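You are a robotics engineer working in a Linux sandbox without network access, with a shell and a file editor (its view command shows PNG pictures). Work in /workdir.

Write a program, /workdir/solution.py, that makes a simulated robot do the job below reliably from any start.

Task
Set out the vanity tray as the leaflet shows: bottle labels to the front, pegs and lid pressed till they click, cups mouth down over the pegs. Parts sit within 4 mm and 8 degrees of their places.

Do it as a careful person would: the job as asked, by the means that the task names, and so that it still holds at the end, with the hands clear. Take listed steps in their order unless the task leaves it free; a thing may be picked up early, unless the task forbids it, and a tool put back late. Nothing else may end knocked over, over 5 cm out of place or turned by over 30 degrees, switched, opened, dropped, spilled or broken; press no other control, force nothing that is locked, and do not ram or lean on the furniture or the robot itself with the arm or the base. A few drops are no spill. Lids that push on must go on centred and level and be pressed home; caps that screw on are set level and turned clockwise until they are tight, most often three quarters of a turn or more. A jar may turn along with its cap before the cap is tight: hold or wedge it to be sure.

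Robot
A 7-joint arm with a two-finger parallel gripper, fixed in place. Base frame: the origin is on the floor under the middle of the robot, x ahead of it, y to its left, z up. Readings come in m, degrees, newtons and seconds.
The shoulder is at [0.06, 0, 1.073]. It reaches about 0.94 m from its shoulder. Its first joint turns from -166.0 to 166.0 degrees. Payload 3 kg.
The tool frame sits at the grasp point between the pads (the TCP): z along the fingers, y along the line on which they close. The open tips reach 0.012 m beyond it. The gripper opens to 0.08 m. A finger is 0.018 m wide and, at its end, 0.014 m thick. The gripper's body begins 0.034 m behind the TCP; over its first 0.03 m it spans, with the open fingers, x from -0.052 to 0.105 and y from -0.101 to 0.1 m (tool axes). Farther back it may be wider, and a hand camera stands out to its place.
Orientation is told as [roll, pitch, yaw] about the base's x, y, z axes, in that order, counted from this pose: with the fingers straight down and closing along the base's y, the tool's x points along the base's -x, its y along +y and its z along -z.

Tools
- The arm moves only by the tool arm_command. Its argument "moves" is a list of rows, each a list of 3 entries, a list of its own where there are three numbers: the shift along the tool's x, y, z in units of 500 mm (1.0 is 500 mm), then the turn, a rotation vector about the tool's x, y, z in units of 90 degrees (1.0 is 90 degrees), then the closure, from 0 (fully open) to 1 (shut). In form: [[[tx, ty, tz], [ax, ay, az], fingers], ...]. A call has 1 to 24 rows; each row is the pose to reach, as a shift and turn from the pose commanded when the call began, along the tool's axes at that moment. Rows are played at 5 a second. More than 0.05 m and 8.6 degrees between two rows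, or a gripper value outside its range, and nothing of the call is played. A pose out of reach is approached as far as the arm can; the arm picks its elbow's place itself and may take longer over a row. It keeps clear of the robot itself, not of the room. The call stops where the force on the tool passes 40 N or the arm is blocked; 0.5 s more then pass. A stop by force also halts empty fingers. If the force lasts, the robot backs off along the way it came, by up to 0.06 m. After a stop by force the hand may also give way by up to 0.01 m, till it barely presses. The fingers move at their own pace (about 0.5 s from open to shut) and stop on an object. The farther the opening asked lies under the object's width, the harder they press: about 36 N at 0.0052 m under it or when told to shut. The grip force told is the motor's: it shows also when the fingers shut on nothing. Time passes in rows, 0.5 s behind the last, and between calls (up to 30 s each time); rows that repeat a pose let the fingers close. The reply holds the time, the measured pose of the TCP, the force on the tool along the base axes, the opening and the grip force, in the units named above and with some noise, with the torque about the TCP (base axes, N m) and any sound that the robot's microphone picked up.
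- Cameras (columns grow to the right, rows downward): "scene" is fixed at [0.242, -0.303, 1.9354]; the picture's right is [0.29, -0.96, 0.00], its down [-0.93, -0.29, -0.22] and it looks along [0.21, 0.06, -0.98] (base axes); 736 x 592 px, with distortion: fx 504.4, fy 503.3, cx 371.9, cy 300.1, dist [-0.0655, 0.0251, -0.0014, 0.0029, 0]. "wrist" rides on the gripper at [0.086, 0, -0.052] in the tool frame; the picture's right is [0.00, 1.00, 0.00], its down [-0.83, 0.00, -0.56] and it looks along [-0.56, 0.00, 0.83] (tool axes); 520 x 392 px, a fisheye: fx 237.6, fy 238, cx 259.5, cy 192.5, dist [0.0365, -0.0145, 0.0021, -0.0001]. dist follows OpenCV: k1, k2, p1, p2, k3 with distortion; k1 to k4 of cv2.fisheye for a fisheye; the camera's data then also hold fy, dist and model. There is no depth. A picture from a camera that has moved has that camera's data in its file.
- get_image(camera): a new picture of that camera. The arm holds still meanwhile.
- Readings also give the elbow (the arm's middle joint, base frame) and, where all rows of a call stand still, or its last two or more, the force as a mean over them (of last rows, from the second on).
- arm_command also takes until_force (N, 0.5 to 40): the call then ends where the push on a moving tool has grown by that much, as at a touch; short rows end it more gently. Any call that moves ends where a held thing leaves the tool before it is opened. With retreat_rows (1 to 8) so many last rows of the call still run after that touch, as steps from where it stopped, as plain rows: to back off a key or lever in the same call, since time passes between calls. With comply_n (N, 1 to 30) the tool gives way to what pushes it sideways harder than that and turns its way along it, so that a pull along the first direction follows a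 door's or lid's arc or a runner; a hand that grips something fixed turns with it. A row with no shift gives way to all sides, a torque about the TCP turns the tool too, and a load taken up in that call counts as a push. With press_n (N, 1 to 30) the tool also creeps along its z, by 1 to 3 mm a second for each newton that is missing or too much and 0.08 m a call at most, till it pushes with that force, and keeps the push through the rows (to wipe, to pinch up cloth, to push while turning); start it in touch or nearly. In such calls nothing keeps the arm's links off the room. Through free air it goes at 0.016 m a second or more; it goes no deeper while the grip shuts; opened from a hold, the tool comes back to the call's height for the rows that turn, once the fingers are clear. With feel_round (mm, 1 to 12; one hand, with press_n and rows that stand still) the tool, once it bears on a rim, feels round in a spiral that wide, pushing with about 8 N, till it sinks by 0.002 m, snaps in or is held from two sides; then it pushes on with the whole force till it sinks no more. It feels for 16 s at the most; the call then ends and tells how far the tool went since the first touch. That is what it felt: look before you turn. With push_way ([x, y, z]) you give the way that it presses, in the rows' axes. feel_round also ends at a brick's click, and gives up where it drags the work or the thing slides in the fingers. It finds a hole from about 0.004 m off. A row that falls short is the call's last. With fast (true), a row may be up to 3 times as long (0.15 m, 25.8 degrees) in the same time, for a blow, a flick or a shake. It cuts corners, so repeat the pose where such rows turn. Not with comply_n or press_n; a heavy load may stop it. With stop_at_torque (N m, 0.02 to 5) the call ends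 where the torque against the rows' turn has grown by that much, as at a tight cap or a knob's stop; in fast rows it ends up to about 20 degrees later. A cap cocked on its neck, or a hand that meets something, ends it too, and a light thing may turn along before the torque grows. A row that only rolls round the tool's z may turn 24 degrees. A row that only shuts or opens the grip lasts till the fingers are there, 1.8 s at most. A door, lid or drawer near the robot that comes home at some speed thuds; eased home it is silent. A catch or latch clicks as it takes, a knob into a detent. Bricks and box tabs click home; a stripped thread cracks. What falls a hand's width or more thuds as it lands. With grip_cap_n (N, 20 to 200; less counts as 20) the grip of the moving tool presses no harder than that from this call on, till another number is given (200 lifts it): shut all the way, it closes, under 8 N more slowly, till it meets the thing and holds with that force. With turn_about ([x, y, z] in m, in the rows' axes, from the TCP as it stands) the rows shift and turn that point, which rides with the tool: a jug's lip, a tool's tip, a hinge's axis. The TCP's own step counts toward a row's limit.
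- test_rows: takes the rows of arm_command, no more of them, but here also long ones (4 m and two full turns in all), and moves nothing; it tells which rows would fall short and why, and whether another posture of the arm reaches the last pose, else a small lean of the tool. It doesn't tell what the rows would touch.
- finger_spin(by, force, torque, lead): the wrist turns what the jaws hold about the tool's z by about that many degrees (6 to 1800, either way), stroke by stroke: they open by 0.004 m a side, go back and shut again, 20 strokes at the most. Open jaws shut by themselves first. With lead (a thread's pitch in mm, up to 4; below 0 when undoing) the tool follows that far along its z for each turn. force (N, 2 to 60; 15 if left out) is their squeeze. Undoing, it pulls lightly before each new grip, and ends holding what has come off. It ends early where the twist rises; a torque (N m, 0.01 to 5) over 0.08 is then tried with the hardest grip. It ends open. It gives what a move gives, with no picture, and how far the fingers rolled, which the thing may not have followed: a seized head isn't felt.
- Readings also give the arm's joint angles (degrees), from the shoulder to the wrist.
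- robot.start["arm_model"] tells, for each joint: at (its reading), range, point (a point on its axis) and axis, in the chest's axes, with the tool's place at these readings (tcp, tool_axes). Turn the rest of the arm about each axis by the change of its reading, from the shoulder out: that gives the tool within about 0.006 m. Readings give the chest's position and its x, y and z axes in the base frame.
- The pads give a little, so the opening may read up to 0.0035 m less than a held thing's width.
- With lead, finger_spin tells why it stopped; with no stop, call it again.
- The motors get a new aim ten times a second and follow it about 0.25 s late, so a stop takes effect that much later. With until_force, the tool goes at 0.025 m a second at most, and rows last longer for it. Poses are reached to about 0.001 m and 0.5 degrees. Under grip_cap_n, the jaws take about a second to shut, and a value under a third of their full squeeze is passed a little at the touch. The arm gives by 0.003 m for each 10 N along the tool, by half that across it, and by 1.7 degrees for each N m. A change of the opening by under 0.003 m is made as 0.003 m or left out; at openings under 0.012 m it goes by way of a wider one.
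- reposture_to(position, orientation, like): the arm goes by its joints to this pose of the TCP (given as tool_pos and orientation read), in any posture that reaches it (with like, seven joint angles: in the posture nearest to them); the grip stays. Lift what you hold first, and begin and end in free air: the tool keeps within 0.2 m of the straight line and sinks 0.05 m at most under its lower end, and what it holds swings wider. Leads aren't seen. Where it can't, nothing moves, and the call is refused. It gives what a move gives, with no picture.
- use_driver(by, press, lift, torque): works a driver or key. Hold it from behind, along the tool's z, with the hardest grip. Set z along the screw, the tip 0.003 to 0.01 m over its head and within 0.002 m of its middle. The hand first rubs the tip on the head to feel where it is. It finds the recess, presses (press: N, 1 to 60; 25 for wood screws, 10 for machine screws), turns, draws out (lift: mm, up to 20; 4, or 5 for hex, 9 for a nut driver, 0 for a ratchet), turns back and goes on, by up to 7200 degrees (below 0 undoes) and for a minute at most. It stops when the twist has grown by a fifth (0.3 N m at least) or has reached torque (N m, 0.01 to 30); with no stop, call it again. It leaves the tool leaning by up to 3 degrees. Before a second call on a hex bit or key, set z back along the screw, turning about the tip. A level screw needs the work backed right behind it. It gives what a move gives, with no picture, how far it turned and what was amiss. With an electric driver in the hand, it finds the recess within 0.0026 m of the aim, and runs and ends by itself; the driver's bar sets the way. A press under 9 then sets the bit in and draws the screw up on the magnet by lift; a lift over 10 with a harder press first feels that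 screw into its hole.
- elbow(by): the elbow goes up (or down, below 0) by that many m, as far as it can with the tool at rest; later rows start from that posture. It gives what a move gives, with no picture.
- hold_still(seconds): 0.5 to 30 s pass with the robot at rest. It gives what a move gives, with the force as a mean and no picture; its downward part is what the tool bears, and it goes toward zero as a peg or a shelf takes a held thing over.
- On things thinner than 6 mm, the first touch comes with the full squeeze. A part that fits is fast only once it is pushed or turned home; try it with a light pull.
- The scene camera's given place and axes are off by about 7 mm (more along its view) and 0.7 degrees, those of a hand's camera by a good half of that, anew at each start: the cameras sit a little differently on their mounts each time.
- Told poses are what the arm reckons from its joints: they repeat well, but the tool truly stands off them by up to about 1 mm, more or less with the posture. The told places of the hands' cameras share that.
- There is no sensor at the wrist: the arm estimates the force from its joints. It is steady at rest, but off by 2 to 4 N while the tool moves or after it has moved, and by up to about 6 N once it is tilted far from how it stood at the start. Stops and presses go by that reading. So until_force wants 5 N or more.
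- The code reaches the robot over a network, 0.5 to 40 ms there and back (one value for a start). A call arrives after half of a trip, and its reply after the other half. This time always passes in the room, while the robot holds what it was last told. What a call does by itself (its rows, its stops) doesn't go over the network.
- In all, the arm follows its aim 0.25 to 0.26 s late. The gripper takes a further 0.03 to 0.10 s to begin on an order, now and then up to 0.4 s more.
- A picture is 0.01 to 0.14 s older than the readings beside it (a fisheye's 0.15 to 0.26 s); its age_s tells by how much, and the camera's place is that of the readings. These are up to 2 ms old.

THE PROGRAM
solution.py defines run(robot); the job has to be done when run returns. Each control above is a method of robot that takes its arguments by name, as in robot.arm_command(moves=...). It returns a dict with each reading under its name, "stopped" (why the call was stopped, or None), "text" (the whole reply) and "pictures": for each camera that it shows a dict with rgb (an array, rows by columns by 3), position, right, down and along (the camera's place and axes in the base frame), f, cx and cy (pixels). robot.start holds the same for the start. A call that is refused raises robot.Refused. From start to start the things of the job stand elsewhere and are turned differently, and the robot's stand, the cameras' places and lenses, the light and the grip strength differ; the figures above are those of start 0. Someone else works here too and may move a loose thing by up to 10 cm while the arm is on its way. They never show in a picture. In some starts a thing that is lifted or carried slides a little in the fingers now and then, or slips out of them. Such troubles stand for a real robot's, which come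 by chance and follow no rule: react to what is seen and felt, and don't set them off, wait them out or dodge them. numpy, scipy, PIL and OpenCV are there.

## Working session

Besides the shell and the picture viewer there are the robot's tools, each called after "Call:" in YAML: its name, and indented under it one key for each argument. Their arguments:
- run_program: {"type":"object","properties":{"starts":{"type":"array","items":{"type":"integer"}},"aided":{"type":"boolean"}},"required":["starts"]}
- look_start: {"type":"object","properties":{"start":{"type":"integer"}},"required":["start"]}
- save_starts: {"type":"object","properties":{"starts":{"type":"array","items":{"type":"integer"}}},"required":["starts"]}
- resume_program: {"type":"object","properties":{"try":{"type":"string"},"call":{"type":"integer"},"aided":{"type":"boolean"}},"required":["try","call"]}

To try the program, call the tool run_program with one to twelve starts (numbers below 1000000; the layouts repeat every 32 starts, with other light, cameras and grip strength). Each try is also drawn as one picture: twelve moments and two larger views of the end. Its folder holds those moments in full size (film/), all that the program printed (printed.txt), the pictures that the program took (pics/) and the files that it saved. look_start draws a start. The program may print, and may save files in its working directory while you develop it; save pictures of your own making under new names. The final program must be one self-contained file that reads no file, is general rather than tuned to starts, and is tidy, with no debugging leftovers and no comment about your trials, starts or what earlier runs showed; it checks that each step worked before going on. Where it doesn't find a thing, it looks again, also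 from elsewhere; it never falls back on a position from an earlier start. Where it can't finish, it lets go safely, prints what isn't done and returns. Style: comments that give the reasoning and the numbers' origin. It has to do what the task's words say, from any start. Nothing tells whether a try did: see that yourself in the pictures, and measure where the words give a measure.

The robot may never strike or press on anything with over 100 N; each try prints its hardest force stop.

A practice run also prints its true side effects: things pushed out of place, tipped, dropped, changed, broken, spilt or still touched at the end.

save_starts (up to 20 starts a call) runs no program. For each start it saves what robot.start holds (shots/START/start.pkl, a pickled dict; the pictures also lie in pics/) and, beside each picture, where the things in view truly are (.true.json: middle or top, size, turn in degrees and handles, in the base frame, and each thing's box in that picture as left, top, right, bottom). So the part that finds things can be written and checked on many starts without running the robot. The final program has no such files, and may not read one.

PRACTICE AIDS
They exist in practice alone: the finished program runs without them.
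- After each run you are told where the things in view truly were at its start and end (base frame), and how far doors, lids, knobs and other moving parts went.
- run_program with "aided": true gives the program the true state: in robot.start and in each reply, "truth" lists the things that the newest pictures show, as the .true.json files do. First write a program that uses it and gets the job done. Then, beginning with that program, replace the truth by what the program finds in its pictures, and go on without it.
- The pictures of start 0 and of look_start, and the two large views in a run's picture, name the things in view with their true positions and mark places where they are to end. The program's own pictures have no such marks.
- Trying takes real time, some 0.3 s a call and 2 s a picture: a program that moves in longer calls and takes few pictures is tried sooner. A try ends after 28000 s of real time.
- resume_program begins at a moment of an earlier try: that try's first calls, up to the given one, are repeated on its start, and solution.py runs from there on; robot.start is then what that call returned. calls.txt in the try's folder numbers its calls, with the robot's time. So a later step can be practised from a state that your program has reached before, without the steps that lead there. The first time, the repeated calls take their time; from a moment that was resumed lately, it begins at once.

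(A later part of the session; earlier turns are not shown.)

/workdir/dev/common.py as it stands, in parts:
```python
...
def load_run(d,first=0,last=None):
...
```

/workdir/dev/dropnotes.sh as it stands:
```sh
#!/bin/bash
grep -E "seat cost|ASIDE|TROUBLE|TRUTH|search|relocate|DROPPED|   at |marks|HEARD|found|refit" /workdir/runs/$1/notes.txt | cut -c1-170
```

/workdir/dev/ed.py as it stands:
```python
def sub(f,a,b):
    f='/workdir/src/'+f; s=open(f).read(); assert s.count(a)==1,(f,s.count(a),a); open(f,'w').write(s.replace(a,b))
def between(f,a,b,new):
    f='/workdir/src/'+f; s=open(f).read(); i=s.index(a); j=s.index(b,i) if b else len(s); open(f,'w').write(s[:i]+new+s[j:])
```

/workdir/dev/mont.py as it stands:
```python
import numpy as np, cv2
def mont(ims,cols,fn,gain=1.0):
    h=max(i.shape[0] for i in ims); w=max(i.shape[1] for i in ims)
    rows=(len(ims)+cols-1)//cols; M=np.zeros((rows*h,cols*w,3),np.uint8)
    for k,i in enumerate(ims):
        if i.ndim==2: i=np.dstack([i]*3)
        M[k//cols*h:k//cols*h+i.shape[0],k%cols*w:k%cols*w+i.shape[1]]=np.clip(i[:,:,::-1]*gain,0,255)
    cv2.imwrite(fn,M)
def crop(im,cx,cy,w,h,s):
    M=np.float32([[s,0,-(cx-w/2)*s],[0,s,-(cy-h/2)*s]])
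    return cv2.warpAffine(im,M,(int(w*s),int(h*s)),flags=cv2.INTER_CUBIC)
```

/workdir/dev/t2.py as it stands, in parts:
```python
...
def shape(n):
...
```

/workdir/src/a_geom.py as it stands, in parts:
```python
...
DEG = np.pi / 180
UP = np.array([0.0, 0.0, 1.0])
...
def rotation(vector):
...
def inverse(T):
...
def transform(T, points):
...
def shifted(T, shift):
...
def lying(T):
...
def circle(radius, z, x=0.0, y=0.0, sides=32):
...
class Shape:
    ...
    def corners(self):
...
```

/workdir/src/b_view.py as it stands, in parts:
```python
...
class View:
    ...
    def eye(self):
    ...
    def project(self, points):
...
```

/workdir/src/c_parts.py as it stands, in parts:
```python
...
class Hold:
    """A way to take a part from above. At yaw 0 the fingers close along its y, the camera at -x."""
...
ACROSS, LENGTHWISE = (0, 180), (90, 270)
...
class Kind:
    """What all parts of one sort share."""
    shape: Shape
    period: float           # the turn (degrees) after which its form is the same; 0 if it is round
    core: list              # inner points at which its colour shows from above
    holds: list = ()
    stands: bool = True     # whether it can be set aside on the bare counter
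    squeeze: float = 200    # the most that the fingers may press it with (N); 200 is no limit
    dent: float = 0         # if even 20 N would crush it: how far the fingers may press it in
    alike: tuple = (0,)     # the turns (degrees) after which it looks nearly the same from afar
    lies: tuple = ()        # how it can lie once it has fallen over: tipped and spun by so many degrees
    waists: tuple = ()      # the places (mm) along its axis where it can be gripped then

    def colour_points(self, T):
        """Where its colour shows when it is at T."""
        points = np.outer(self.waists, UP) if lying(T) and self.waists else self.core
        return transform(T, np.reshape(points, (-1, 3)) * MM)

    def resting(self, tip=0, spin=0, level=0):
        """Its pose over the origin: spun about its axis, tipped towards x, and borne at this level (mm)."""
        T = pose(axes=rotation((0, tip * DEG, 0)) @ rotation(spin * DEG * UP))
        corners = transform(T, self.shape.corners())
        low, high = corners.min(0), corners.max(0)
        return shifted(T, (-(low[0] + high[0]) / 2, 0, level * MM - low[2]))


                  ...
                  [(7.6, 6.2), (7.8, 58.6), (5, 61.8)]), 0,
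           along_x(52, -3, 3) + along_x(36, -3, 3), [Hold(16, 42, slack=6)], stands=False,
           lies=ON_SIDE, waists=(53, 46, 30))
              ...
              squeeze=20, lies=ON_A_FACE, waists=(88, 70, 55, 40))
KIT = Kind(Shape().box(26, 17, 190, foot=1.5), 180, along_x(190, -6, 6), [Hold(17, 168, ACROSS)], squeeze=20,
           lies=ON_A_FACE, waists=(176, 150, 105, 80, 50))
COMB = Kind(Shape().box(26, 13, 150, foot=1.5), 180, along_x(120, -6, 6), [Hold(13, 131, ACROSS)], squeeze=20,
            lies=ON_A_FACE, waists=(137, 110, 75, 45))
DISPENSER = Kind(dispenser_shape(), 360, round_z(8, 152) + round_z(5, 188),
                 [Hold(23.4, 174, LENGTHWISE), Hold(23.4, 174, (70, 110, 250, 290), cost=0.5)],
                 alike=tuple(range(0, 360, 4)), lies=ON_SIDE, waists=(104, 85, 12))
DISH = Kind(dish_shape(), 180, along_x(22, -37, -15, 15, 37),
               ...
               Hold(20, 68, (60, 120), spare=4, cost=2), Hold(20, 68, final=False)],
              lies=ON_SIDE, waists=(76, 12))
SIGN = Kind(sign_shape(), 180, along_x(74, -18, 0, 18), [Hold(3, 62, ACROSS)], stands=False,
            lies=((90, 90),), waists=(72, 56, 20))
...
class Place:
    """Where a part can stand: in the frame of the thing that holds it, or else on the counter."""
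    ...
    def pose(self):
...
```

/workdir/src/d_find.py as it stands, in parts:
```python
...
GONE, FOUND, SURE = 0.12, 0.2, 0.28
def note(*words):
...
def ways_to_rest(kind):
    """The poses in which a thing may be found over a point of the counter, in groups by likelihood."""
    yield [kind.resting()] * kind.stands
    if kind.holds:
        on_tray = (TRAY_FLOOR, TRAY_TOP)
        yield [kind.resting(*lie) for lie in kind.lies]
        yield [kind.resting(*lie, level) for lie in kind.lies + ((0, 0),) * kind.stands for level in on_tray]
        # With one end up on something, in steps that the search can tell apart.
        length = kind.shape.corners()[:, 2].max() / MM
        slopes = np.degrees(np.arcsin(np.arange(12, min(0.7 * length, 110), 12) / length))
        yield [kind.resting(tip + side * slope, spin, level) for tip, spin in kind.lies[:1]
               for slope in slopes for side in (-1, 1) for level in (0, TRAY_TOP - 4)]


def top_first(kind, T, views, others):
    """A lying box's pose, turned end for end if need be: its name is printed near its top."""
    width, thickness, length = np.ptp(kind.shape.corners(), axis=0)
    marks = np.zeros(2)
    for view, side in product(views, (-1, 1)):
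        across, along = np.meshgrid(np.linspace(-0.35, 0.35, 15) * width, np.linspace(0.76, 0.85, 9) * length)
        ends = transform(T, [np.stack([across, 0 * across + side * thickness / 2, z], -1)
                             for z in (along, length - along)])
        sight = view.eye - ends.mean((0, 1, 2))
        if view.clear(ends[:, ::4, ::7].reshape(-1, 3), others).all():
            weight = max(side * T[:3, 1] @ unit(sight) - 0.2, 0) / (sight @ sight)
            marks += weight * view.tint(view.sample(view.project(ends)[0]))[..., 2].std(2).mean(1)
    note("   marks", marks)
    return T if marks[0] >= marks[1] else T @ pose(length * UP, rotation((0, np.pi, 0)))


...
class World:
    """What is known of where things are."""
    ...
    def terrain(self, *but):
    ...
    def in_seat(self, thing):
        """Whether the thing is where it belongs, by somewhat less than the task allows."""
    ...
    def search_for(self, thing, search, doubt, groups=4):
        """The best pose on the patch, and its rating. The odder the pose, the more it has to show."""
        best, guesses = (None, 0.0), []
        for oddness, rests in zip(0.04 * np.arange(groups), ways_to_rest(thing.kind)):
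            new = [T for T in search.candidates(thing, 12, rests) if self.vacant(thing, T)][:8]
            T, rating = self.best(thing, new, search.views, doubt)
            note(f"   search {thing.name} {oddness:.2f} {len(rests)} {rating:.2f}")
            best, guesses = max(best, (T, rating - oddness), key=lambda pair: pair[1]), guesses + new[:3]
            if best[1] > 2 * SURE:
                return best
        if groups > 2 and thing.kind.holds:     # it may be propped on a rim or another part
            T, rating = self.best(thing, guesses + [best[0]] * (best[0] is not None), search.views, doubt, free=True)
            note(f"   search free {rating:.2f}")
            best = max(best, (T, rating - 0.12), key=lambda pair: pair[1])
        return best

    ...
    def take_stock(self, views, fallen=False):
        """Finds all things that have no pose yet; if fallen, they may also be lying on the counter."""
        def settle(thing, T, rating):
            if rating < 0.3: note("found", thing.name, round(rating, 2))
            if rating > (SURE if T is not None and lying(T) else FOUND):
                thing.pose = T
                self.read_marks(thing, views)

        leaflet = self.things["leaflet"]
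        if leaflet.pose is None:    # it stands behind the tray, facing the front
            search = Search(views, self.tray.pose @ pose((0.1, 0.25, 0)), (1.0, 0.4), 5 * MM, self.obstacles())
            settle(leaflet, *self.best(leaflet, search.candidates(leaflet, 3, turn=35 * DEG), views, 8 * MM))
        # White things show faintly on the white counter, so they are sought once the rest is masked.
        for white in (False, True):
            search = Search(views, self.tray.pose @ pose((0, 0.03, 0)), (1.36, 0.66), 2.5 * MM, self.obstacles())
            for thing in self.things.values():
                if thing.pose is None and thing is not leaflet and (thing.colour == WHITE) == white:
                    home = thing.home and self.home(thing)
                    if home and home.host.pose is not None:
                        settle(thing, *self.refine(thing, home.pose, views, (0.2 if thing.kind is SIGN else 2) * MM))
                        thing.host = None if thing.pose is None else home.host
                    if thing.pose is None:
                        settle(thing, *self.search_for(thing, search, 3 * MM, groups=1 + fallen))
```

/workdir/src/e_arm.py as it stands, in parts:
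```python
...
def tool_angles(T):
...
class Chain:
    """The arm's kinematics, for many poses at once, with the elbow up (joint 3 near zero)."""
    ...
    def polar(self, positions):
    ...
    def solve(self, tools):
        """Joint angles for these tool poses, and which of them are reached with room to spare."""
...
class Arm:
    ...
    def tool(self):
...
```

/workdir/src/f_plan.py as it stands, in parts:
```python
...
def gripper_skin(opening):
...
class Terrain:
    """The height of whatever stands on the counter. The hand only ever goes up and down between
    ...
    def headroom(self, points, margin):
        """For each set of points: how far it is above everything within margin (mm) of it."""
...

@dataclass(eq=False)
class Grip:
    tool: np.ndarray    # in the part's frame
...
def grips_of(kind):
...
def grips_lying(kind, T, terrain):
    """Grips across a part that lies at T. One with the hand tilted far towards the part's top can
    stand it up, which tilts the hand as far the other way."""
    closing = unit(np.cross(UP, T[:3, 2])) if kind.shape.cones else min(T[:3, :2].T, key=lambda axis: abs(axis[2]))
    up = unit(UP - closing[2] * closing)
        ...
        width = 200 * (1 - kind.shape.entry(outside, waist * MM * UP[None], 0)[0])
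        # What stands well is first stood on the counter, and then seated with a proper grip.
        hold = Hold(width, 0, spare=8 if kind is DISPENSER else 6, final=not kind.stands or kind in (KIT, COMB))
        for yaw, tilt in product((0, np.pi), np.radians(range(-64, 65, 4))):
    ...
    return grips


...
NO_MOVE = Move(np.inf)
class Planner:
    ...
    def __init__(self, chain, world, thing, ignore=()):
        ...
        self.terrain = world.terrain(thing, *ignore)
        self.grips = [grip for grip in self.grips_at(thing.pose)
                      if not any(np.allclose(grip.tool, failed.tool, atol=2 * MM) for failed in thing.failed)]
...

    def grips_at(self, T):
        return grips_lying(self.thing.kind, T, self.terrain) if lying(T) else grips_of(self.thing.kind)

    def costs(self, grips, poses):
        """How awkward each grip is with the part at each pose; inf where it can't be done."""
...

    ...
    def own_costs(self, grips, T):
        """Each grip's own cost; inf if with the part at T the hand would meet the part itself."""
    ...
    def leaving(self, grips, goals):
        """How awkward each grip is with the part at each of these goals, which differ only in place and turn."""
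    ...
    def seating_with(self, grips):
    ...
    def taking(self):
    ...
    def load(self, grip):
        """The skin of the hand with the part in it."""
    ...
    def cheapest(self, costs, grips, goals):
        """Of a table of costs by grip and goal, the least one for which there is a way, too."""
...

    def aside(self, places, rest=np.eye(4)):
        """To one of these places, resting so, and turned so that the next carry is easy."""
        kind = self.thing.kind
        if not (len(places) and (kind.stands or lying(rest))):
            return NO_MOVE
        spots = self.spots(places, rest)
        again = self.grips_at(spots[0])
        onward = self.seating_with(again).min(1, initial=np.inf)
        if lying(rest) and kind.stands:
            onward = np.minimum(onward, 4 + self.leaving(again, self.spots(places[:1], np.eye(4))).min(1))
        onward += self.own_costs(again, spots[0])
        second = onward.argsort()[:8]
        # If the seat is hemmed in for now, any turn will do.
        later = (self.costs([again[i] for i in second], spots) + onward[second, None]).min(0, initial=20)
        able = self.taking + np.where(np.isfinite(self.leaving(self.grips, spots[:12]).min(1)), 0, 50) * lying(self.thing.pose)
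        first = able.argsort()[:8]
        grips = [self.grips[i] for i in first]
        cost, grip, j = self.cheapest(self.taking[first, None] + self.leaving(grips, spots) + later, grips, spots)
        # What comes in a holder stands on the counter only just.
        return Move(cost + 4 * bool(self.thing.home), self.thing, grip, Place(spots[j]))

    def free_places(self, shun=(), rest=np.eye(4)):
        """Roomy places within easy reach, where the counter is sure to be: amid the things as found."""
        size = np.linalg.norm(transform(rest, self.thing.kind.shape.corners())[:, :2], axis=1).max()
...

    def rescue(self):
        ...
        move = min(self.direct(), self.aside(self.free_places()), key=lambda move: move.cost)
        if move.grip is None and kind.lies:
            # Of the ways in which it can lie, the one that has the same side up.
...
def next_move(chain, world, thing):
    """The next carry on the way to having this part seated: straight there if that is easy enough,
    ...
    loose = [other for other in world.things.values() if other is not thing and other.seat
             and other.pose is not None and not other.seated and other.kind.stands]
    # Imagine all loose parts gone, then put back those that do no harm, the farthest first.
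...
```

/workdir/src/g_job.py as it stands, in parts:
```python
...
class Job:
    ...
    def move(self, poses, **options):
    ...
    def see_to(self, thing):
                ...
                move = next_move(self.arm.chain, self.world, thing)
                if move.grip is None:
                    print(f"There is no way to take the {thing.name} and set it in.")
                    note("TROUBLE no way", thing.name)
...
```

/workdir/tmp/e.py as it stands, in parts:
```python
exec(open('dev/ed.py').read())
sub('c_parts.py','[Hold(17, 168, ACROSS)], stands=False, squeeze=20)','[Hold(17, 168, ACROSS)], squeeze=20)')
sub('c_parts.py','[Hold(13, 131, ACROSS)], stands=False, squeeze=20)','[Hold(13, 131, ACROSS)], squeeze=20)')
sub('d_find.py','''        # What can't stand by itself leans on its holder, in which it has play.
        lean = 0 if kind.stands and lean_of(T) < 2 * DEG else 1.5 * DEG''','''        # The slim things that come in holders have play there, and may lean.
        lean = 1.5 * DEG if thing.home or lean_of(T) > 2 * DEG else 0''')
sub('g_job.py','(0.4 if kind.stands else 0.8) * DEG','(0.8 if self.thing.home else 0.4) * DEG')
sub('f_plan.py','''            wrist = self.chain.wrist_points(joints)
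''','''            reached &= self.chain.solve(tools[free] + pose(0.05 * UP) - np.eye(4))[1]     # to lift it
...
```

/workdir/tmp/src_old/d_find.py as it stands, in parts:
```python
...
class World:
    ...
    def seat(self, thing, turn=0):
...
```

```bash
cd /workdir && dev/dropnotes.sh 025_start17 | grep -v "search\|there 0"
```

```text
left peg seat cost 0.3 w 16 [150.   8.] call 34
   at [0.4926, -0.5943, 0.9053]
   HEARD thud call 43
   STOPPED DROPPED in row 5: the held thing left the tool call 43
TROUBLE the left peg slipped out of the fingers 43
   relocate left peg 0.16 [ -47.4 -146.1   20.1] 69
   relocate left peg 0.13 [ -48.3 -145.7    3.9] 54
   relocate left peg 0.17 [ -57.3 -152.2    7.9] 90
found left peg 0.01
found left peg 0.16
TROUBLE lost left peg
right peg seat cost 0.3 w 16 [45.  8.] call 77
   HEARD snap call 94
right cup seat cost 0.0 w 59 [ 0. -0.] call 97
   at [0.5041, -0.5411, 0.9145]
   HEARD thud call 109
   STOPPED DROPPED in row 4: the held thing left the tool call 109
TROUBLE the right cup slipped out of the fingers 110
   relocate right cup 0.54 [-76.1 -92.7   0. ] 0
   TRUTH right cup [0.427, -0.636, 0.782] tilt 0 yaw -92.0 [0.74, 0.825] err [1.3 0.9 0.8] lean 0
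   TRUTH right cup [0.527, -0.584, 0.782] tilt 0 yaw -94.0 [0.74, 0.825] err [-98.7 -51.1   0.8] lean 0
right cup seat cost 0.0 w 59 [75. -0.] call 118
jar seat cost 0.0 w 48 [ 0. -0.] call 143
   at [0.5445, -0.3232, 0.8509]
   STOPPED DROPPED in row 8: the held thing left the tool call 153
TROUBLE the jar slipped out of the fingers 153
   relocate jar 0.34 [-44.  -44.   20.1] 0
jar seat cost 0.0 w 48 [15. -0.] call 160
lid seat cost 0.0 w 16 [ 0. -0.] call 182
   at [0.4571, -0.4971, 0.8686]
   STOPPED DROPPED in row 5: the held thing left the tool call 192
TROUBLE the lid slipped out of the fingers 192
   relocate lid 0.62 [-52.6 -66.8   0.1] 0
lid seat cost 0.3 w 16 [30. -0.] call 199
   HEARD snap call 218
caddy seat cost 2.5 w 58 [ 0. -0.] call 221
yellow carton seat cost 1.0 w 16 [ 0. -0.] call 240
   at [0.5429, 0.1653, 1.0509]
   HEARD thud call 251
   STOPPED DROPPED in row 9: the held thing left the tool call 251
TROUBLE the yellow carton slipped out of the fingers 251
   TRUTH yellow carton [0.541, 0.171, 0.79] tilt 0 yaw 139.0 [0.74, 0.84] err [0.2 0.1 0.2] lean 0
yellow carton seat cost 5.6 w 40 [90. 40.] call 259
TROUBLE there is no way to get there 259
yellow carton seat cost 5.9 w 40 [90. 32.] call 261
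TROUBLE there is no way to get there 261
yellow carton seat cost 6.5 w 40 [90. 48.] call 263
TROUBLE there is no way to get there 263
yellow carton seat cost 6.5 w 40 [-90. -48.] call 265
pink carton seat cost 0.6 w 16 [0. 8.] call 288
  refit 0.86 turned 0.89 [-0.9 -0.1  0.4] 0
orange kit seat cost 0.0 w 17 [ 0. -0.] call 326
   at [0.5709, -0.122, 1.0591]
   HEARD thud call 335
   STOPPED DROPPED in row 12: the held thing left the tool call 335
TROUBLE the orange kit slipped out of the fingers 335
   relocate orange kit 0.27 [-3.8 69.7 -1.5] 2
   TRUTH orange kit [0.564, -0.048, 0.835] tilt 10 yaw -11.0 [0.74, 0.93] err None lean 0
   relocate orange kit 0.34 [-7.4 73.2 -1.5] 0
   TRUTH orange kit [0.564, -0.048, 0.835] tilt 10 yaw -11.0 [0.74, 0.93] err [ 0.2 -0.3 -1.4] lean 0
dispenser ASIDE cost 7.3 w 23.4 [110.  16.] call 345
   relocate orange kit 0.15 [ 0.9  0.7 -0. ] 0
   TRUTH orange kit [0.564, -0.048, 0.835] tilt 10 yaw -11.0 [0.74, 0.93] err None lean 0
   relocate orange kit 0.20 [ 0.6  0.6 -0. ] 0
   TRUTH orange kit [0.564, -0.048, 0.835] tilt 10 yaw -11.0 [0.74, 0.93] err None lean 0
   relocate orange kit 0.13 [ 0.7  0.6 -0. ] 0
   TRUTH orange kit [0.564, -0.048, 0.835] tilt 10 yaw -11.0 [0.74, 0.93] err None lean 0
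found orange kit 0.0
found orange kit 0.07
TROUBLE lost orange kit
comb seat cost 1.8 w 13 [ 0. 16.] call 378
teal kit seat cost 0.0 w 17 [ 0. -0.] call 401
dispenser seat cost 7.6 w 23.4 [110.  16.] call 423
TROUBLE the hand met something on its way down 431
TROUBLE no way dispenser
dish ASIDE cost 5.1 w 9 [ 90. -16.] call 433
dish seat cost 0.6 w 9 [-90.   8.] call 454
  refit 0.36 turned 0.89 [-1.1 -0.6  0.6] 2
  refit 0.95 turned 0.97 [-0.9 -0.4  1.9] 1
  refit 0.83 turned 0.84 [ 0.  -0.2  1.2] 2
  refit 0.85 turned 0.86 [ 0.2 -0.   0.7] 2
soap seat cost 3.7 w 54 [-90. -16.] call 539
   at [0.3966, -0.1562, 0.8922]
   STOPPED DROPPED in row 7: the held thing left the tool call 547
TROUBLE the soap slipped out of the fingers 547
   relocate soap 0.86 [-25.5  -8.5  -1.3] 0
   TRUTH soap [0.372, -0.163, 0.75] tilt 0 yaw -16.0 [0.74, 0.76] err [-0.5 -1.6 -1.4] lean 0
conditioner ASIDE cost 2.3 w 20 [ 75. -24.] call 555
shower gel ASIDE cost 0.8 w 20 [120. -16.] call 576
   at [0.4228, -0.1883, 0.881]
   STOPPED DROPPED in row 5: the held thing left the tool call 586
TROUBLE the shower gel slipped out of the fingers 586
   relocate shower gel 0.59 [-39.  -40.7   0.2] 0
   TRUTH shower gel [0.383, -0.229, 0.781] tilt 0 yaw -159.0 [0.74, 0.823] err [0.2 0.2 1.1] lean 0
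soap seat cost 9.5 w 34 [180.  -0.] call 595
shampoo ASIDE cost 6.6 w 20 [-150.  -40.] call 617
   at [0.4192, 0.0497, 0.9207]
   HEARD thud call 626
   STOPPED DROPPED in row 8: the held thing left the tool call 626
TROUBLE the shampoo slipped out of the fingers 626
   relocate shampoo 0.74 [-16.2 -19.9  14. ] 90
   TRUTH shampoo [0.429, -0.003, 0.754] tilt 90 yaw -142.0 [0.735, 0.773] err [-0.2 -0.   0.4] lean 90
shampoo ASIDE cost 9.9 w 20.80005561694025 [  0. -74.] call 635
  refit 0.86 turned 0.90 [0.5 0.4 1.8] 2
shampoo ASIDE cost 4.9 w 20.800077590494183 [180. -70.] call 655
  refit 0.94 turned 0.98 [ 0.1 -0.2  0.2] 0
shampoo seat cost 0.0 w 20 [90. -0.] call 676
shampoo seat cost 0.0 w 20 [90. -0.] call 680
conditioner seat cost 2.5 w 20 [90. -0.] call 700
shower gel seat cost 3.2 w 20 [90. -8.] call 721
shower gel seat cost 3.2 w 20 [90. -8.] call 726
body lotion seat cost 2.5 w 20 [90. -0.] call 747
sign seat cost 3.3 w 3 [  0. -32.] call 769
   at [0.5041, -0.2584, 0.9636]
   HEARD thud call 778
   STOPPED DROPPED in row 15: the held thing left the tool call 778
TROUBLE the sign slipped out of the fingers 778
   relocate sign 0.72 [-44.8 139.2  52.7] 108
   marks [0.1 0.2]
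   TRUTH sign [0.488, -0.145, 0.78] tilt 73 yaw -128.0 [0.758, 0.801] err [-0.2 -0.2  0.8] lean 72
TROUBLE no way sign
left peg seat cost 8.6 w 16 [-30.  -8.] call 791
   relocate left peg 0.20 [ -49.5 -149.1   17.7] 91
   relocate left peg 0.27 [ -58.2 -150.6    7.9] 89
   relocate left peg 0.22 [ -57.5 -149.    17.7] 90
found left peg 0.01
found left peg 0.15
TROUBLE lost left peg
TROUBLE no way orange kit
TROUBLE no way dispenser
TROUBLE no way sign
```

View /workdir/runs/025_start16/film.png

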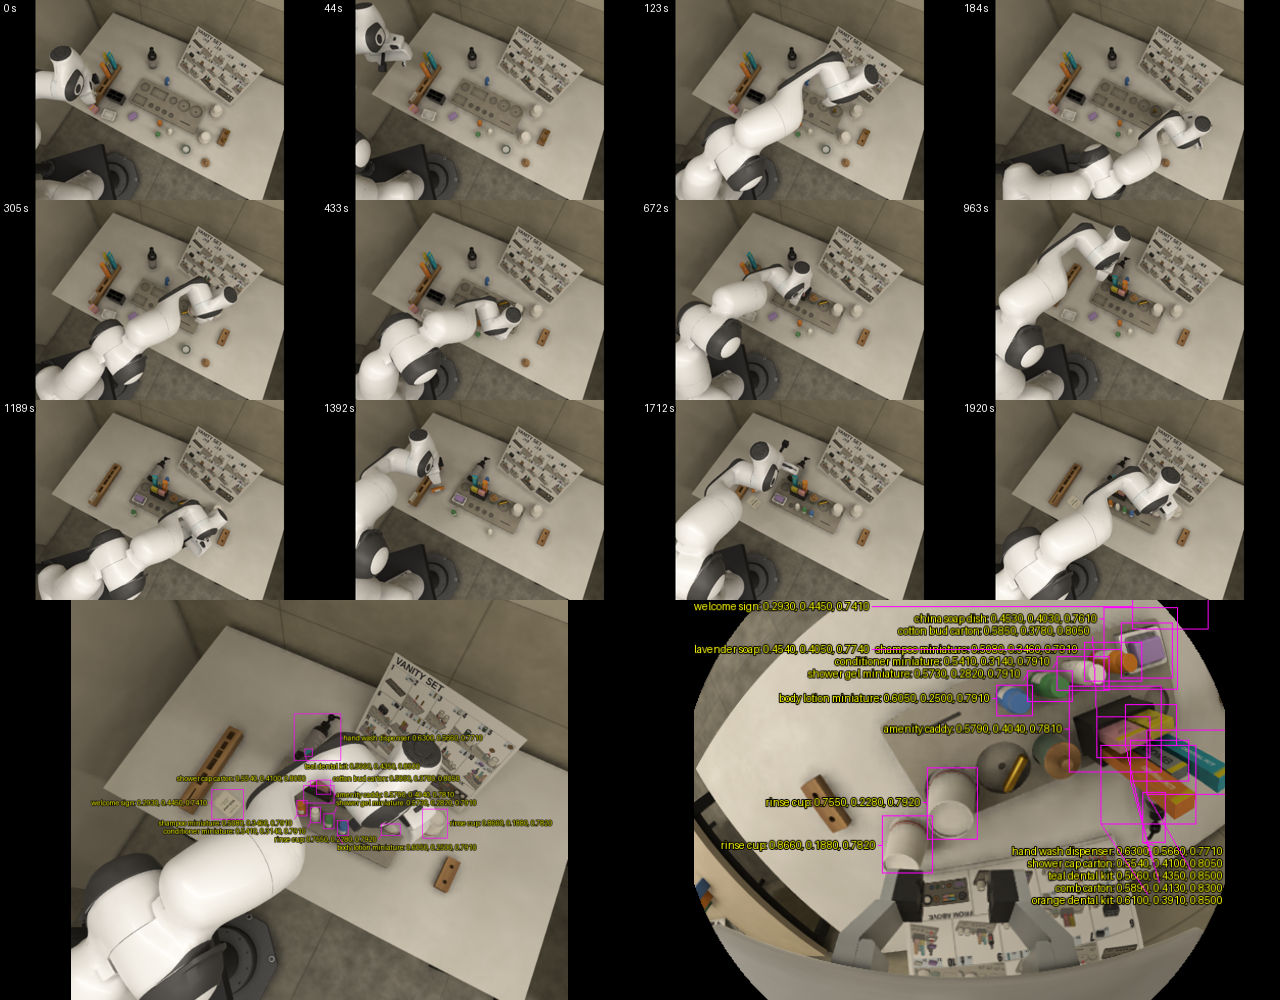

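```bash
cd /workdir && cat > dev/fall.py <<'EOF'
exec(open('/workdir/dev/common.py').read())
def views_after(d,call,n):
    L=pickle.load(open(d+'/log.pkl','rb')); i=[k for k,m in enumerate(L['pics']) if m['call']>call][0]
    L,V=load_run(d,i,i+n); return L,V
def world_at(L,v):
    W=World(); W.counter=L['counter']
    for k,p in v.meta['poses'].items(): W.things[k].pose=p
    for t in W.things.values():
        if t.seat and t.pose is not None:
            t.clicked=True; t.seated=W.things[t.seat[0]].pose is not None and W.in_seat(t); t.clicked=t.seated
    W.extent=Delaunay([p[:2,3] for p in L['pics'][20]['poses'].values() if p is not None])
    return W
def around(v,p,w=150,s=2.5):
    c=v.project(np.array(p)[None])[0][0]; return crop((v.rgb*1.2).clip(0,255).astype(np.uint8),c[0],c[1],w,w,s)
EOF
cat > dev/t38.py <<'EOF'
exec(open('/workdir/dev/fall.py').read())
rows=[]
for d,call,p,w in [('025_start16',41,(0.70,0.26,0.76),200),('025_start17',43,(0.44,-0.72,0.75),200),('025_start16',511,(0.63,0.566,0.77),260)]:
    L,V=views_after('runs/'+d,call,4)
    rows.append(np.hstack([cv2.resize(around(v,p,w),(360,360)) for v in V]))
cv2.imwrite('tmp/a.png',np.vstack(rows)[:,:,::-1])
EOF
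python3 dev/t38.py
```

```text
(no output)
```

View /workdir/tmp/a.png

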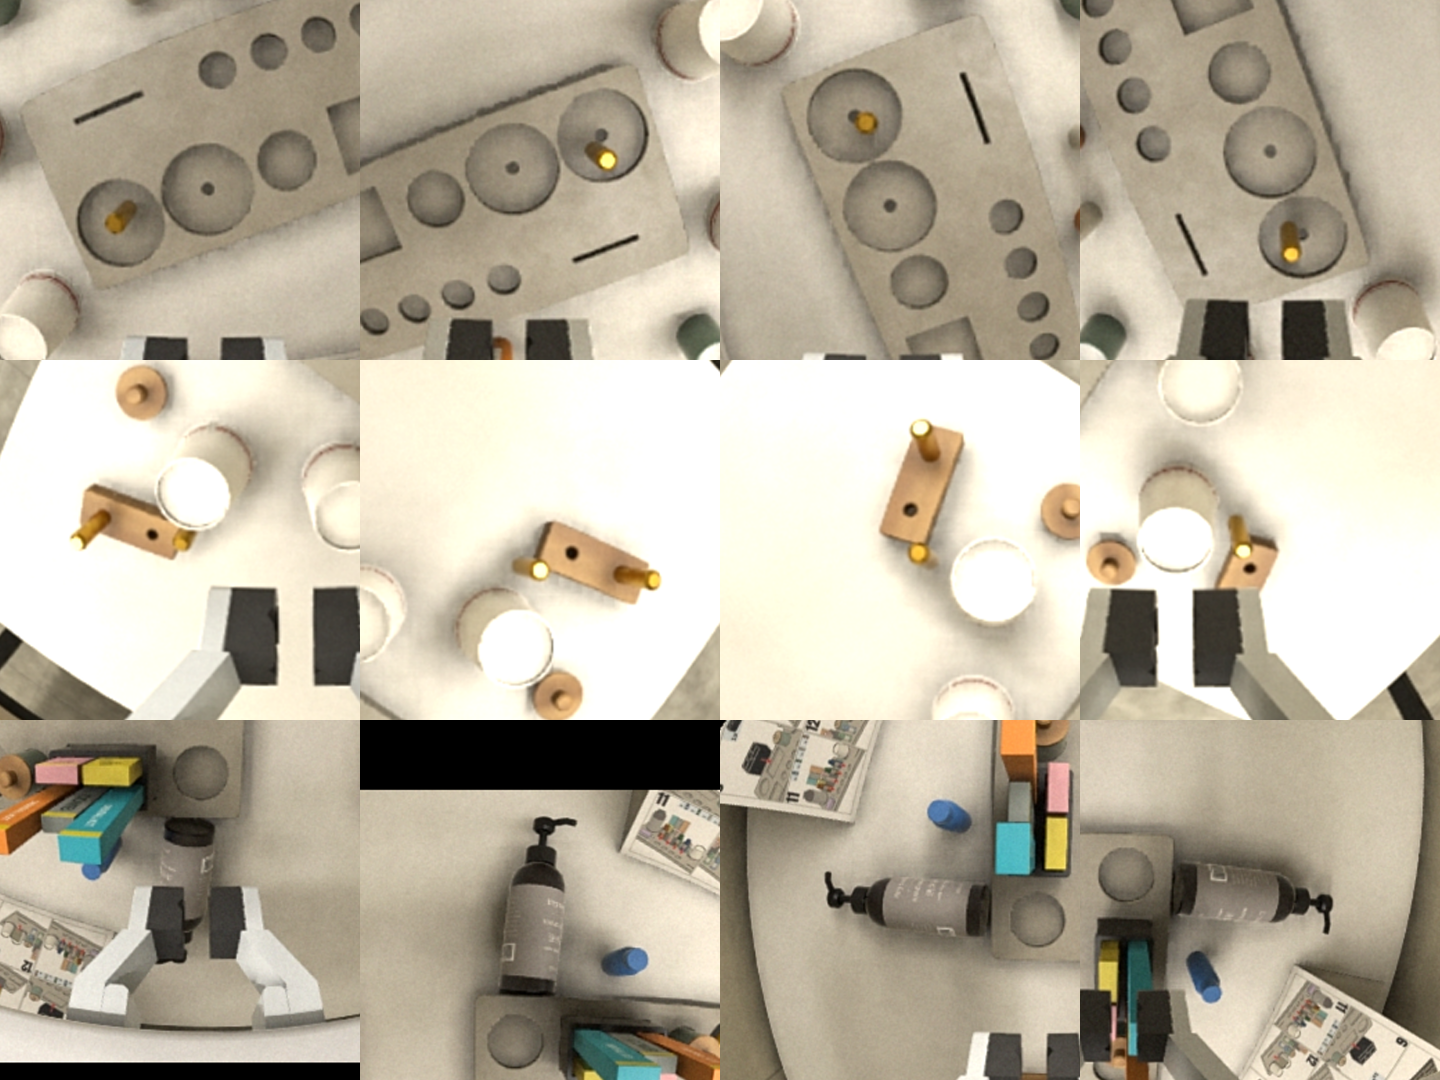

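```bash
cd /workdir && python3 - <<'EOF'
exec(open('dev/ed.py').read())
sub('c_parts.py','''    stands: bool = True     # whether it can be set aside on the bare counter
''','''    wobble: float = 0       # the planner's cost of standing it on the bare counter
''')
sub('c_parts.py','''lie then''' if 0 else '''    waists: tuple = ()      # the places (mm) along its axis where it can be gripped then
''','''    waists: tuple = ()      # the places (mm) along its axis where it can be gripped then ...
    flanks: tuple = ()      # ... and where its colour shows, if a label is at those
''')
sub('c_parts.py','np.outer(self.waists, UP) if','np.outer(self.flanks or self.waists, UP) if')
sub('c_parts.py','[Hold(16, 42, slack=6)], stands=False,','[Hold(16, 42, slack=6)], wobble=4,')
sub('c_parts.py','[Hold(17, 168, ACROSS)], squeeze=20,','[Hold(17, 168, ACROSS)], wobble=4, squeeze=20,')
sub('c_parts.py','[Hold(13, 131, ACROSS)], squeeze=20,','[Hold(13, 131, ACROSS)], wobble=4, squeeze=20,')
sub('c_parts.py','[Hold(3, 62, ACROSS)], stands=False,','[Hold(3, 62, ACROSS)], wobble=np.inf,')
sub('c_parts.py','waists=(104, 85, 12))','waists=(104, 85), flanks=(7, 116, 130, 146))')
sub('c_parts.py','waists=(76, 12))','waists=(76, 54), flanks=(76, 70, 12))')
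sub('d_find.py','''    yield [kind.resting()] * kind.stands
''','''    yield [kind.resting()] * (kind is not SIGN)
''')
sub('d_find.py','kind.lies + ((0, 0),) * kind.stands for','kind.lies + ((0, 0),) * (kind is not SIGN) for')
sub('d_find.py','groups=1 + fallen','groups=3 if fallen else 1')
sub('d_find.py','''they may also be lying on the counter."""''','''they may be lying, or on the tray."""''')
between('d_find.py','''        if groups > 2 and thing.kind.holds:''','''        return best

    def read_marks''','''        if groups > 3 and thing.kind.holds:     # it may be propped on a rim, or lean on another part
            guesses += [T for T in tops for T in leanings(thing.kind, T)] + [best[0]] * (best[0] is not None)
            T, rating = self.best(thing, guesses, search.views, doubt, free=True)
            note(f"   search free {rating:.2f}")
            best = max(best, (T, rating - 0.12), key=lambda pair: pair[1])
''')
sub('d_find.py','''        best, guesses = (None, 0.0), []
''','''        best, guesses, tops = (None, 0.0), [], []
''')
sub('d_find.py','''            if best[1] > 2 * SURE:
                return best
''','''            if best[1] > 2 * SURE:
                return best
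            if T is not None and not lying(T):
                tops.append(T)
''')
sub('d_find.py','''def top_first(''','''def leanings(kind, T):
    """Poses of a thing that leans, with its top where it is when it stands at T."""
    top = pose(kind.shape.corners()[:, 2].max() * UP)
    return [T @ top @ pose(axes=rotation(lean * DEG * way)) @ inverse(top)
            for lean in (6, 12, 19, 27) for way in circle(1, 0, sides=8)]


def top_first(''')
sub('f_plan.py','''        # What stands well is first stood on the counter, and then seated with a proper grip.
        hold = Hold(width, 0, spare=8 if kind is DISPENSER else 6, final=not kind.stands or kind in (KIT, COMB))''','''        # What stands well is first stood on the counter, and then seated with a proper grip.
        hold = Hold(width, 0, spare=8 if kind is DISPENSER else 6, final=kind.wobble > 0)''')
between('f_plan.py','    def aside(self, places','    def free_places(','''    def aside(self, places, rest=np.eye(4)):
        """To one of these places, resting so, and turned so that the next carry is easy."""
        kind = self.thing.kind
        if not len(places):
            return NO_MOVE
        spots = self.spots(places, rest)
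        again = grips_at(kind, spots[0], Terrain([], self.world.counter))
        onward = self.seating_with(again).min(1)
        if lying(rest):
            stood = self.leaving(again, self.spots(places, np.eye(4))).min(1)
            onward = np.minimum(onward, stood + kind.wobble + 4)
        onward += self.own_costs(again, spots[0])
        second = onward.argsort()[:16]
        # If the seat is hemmed in for now, any turn will do for a part that is to stand.
        later = (self.costs([again[i] for i in second], spots) + onward[second, None]).min(
            0, initial=np.inf if lying(rest) else 20)
        # Standing a part up leaves so few of the grips that all must be tried.
        first = np.flatnonzero(np.isfinite(self.taking)) if lying(self.thing.pose) else self.taking.argsort()[:8]
        grips = [self.grips[i] for i in first]
        cost, grip, j = self.cheapest(self.taking[first, None] + self.leaving(grips, spots) + later, grips, spots)
        return Move(cost + (0 if lying(rest) else kind.wobble), self.thing, grip, Place(spots[j]))

''')
between('f_plan.py','    def grips_at(self, T):','    def costs(self','')
sub('f_plan.py','self.grips_at(thing.pose)','grips_at(thing.kind, thing.pose, self.terrain)')
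sub('f_plan.py','''@dataclass
class Move:''','''def grips_at(kind, T, terrain):
    return grips_lying(kind, T, terrain) if lying(T) else grips_of(kind)


@dataclass
class Move:''')
sub('f_plan.py','''        if move.grip is None and kind.lies:''','''        if np.isinf(move.cost) and kind.lies:''')
sub('f_plan.py','''and not other.seated and other.kind.stands]''','''and not other.seated and np.isfinite(other.kind.wobble)]''')
sub('g_job.py','''                if move.grip is None:
''','''                if np.isinf(move.cost):
''')
EOF
grep -n "stands" src/*.py | grep -v "what stands\|#\|\"\"\""
cat > dev/t39.py <<'EOF'
exec(open('/workdir/dev/fall.py').read())
for d,call,name in [('025_start16',297,'yellow carton'),('025_start17',257,'yellow carton')]:
    L,V=views_after('runs/'+d,call-1,2); W=world_at(L,V[1]); ch=Chain(L['start']); th=W.things[name]
    m=next_move(ch,W,th); tool=th.pose@m.grip.tool
    print(m.cost,tool[:3,3],tool_angles(tool)/DEG,ch.polar(tool[:3,3]))
    for h in (0,0.02,0.04,0.06,0.1,0.15,0.2): print(h,[x[0] for x in ch.solve(shifted(tool,h*UP)[None])][0]/DEG,ch.solve(shifted(tool,h*UP)[None])[1],W.terrain().headroom(transform(shifted(tool,h*UP),gripper_skin(m.grip.opening)),24))
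EOF
python3 dev/t39.py
```

```text
2.2158094806732263 [0.3205 0.7279 0.8314] [-94.0633   8.       0.    ] (np.float64(1.2274550224171865), np.float64(0.773157030331903))
0 [  70.8611   69.8218   -0.0956   40.5467   -2.044    77.3662 -194.5328] [ True] -0.054063691097822164
0.02 [  70.8657   67.9227   -0.092    41.0852   -2.0378   78.7261 -194.5778] [ True] -0.034063691097822146
0.04 [  70.8712   66.4233   -0.089    40.8918   -2.0299   80.418  -194.6331] [ True] -0.014063691097822129
0.06 [  70.8777   65.3428   -0.0864   39.9357   -2.0212   82.4535 -194.699 ] [ True] 0.005936308902177889
0.1 [  70.8951   65.1326   -0.0838   34.4812   -2.0049   88.1153 -194.8796] [ True] 0.045936308902177814
0.15 [  70.9555   65.7736   -0.2185   30.       -1.8932   95.5223 -195.1513] [False] 0.09593630890217786
0.2 [  70.9941   63.4528   -0.3112   30.       -1.8452  100.0599 -195.3383] [False] 0.14593630890217768
5.6086402078397235 [0.5412 0.1711 0.8352] [-130.5638   40.        0.    ] (np.float64(0.34178984458378353), np.float64(0.5106224834563299))
0 [  25.5556   34.7044   -0.4076  104.6604  -15.4243   78.4334 -195.9865] [ True] -0.111792833861045
0.02 [  25.6208   32.5755   -0.3999  104.8329  -15.3006   80.3345 -196.4603] [ True] -0.09179283386104498
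0.04 [  25.6827   30.5491   -0.3864  104.8244  -15.1928   82.3135 -196.9438] [ True] -0.07179283386104496
0.06 [  25.7432   28.6303   -0.3695  104.6352  -15.1011   84.3649 -197.4372] [ True] -0.05179283386104505
0.1 [  25.8649   25.1362   -0.3307  103.7126  -14.9702   88.6656 -198.4545] [ True] -0.011792833861045016
0.15 [  26.0245   21.4657   -0.28    101.528   -14.9197   94.3704 -199.7875] [False] 0.03820716613895503
0.2 [  26.2006   18.6446   -0.2345   98.1633  -15.0185  100.3984 -201.2032] [False] 0.08820716613895518
```

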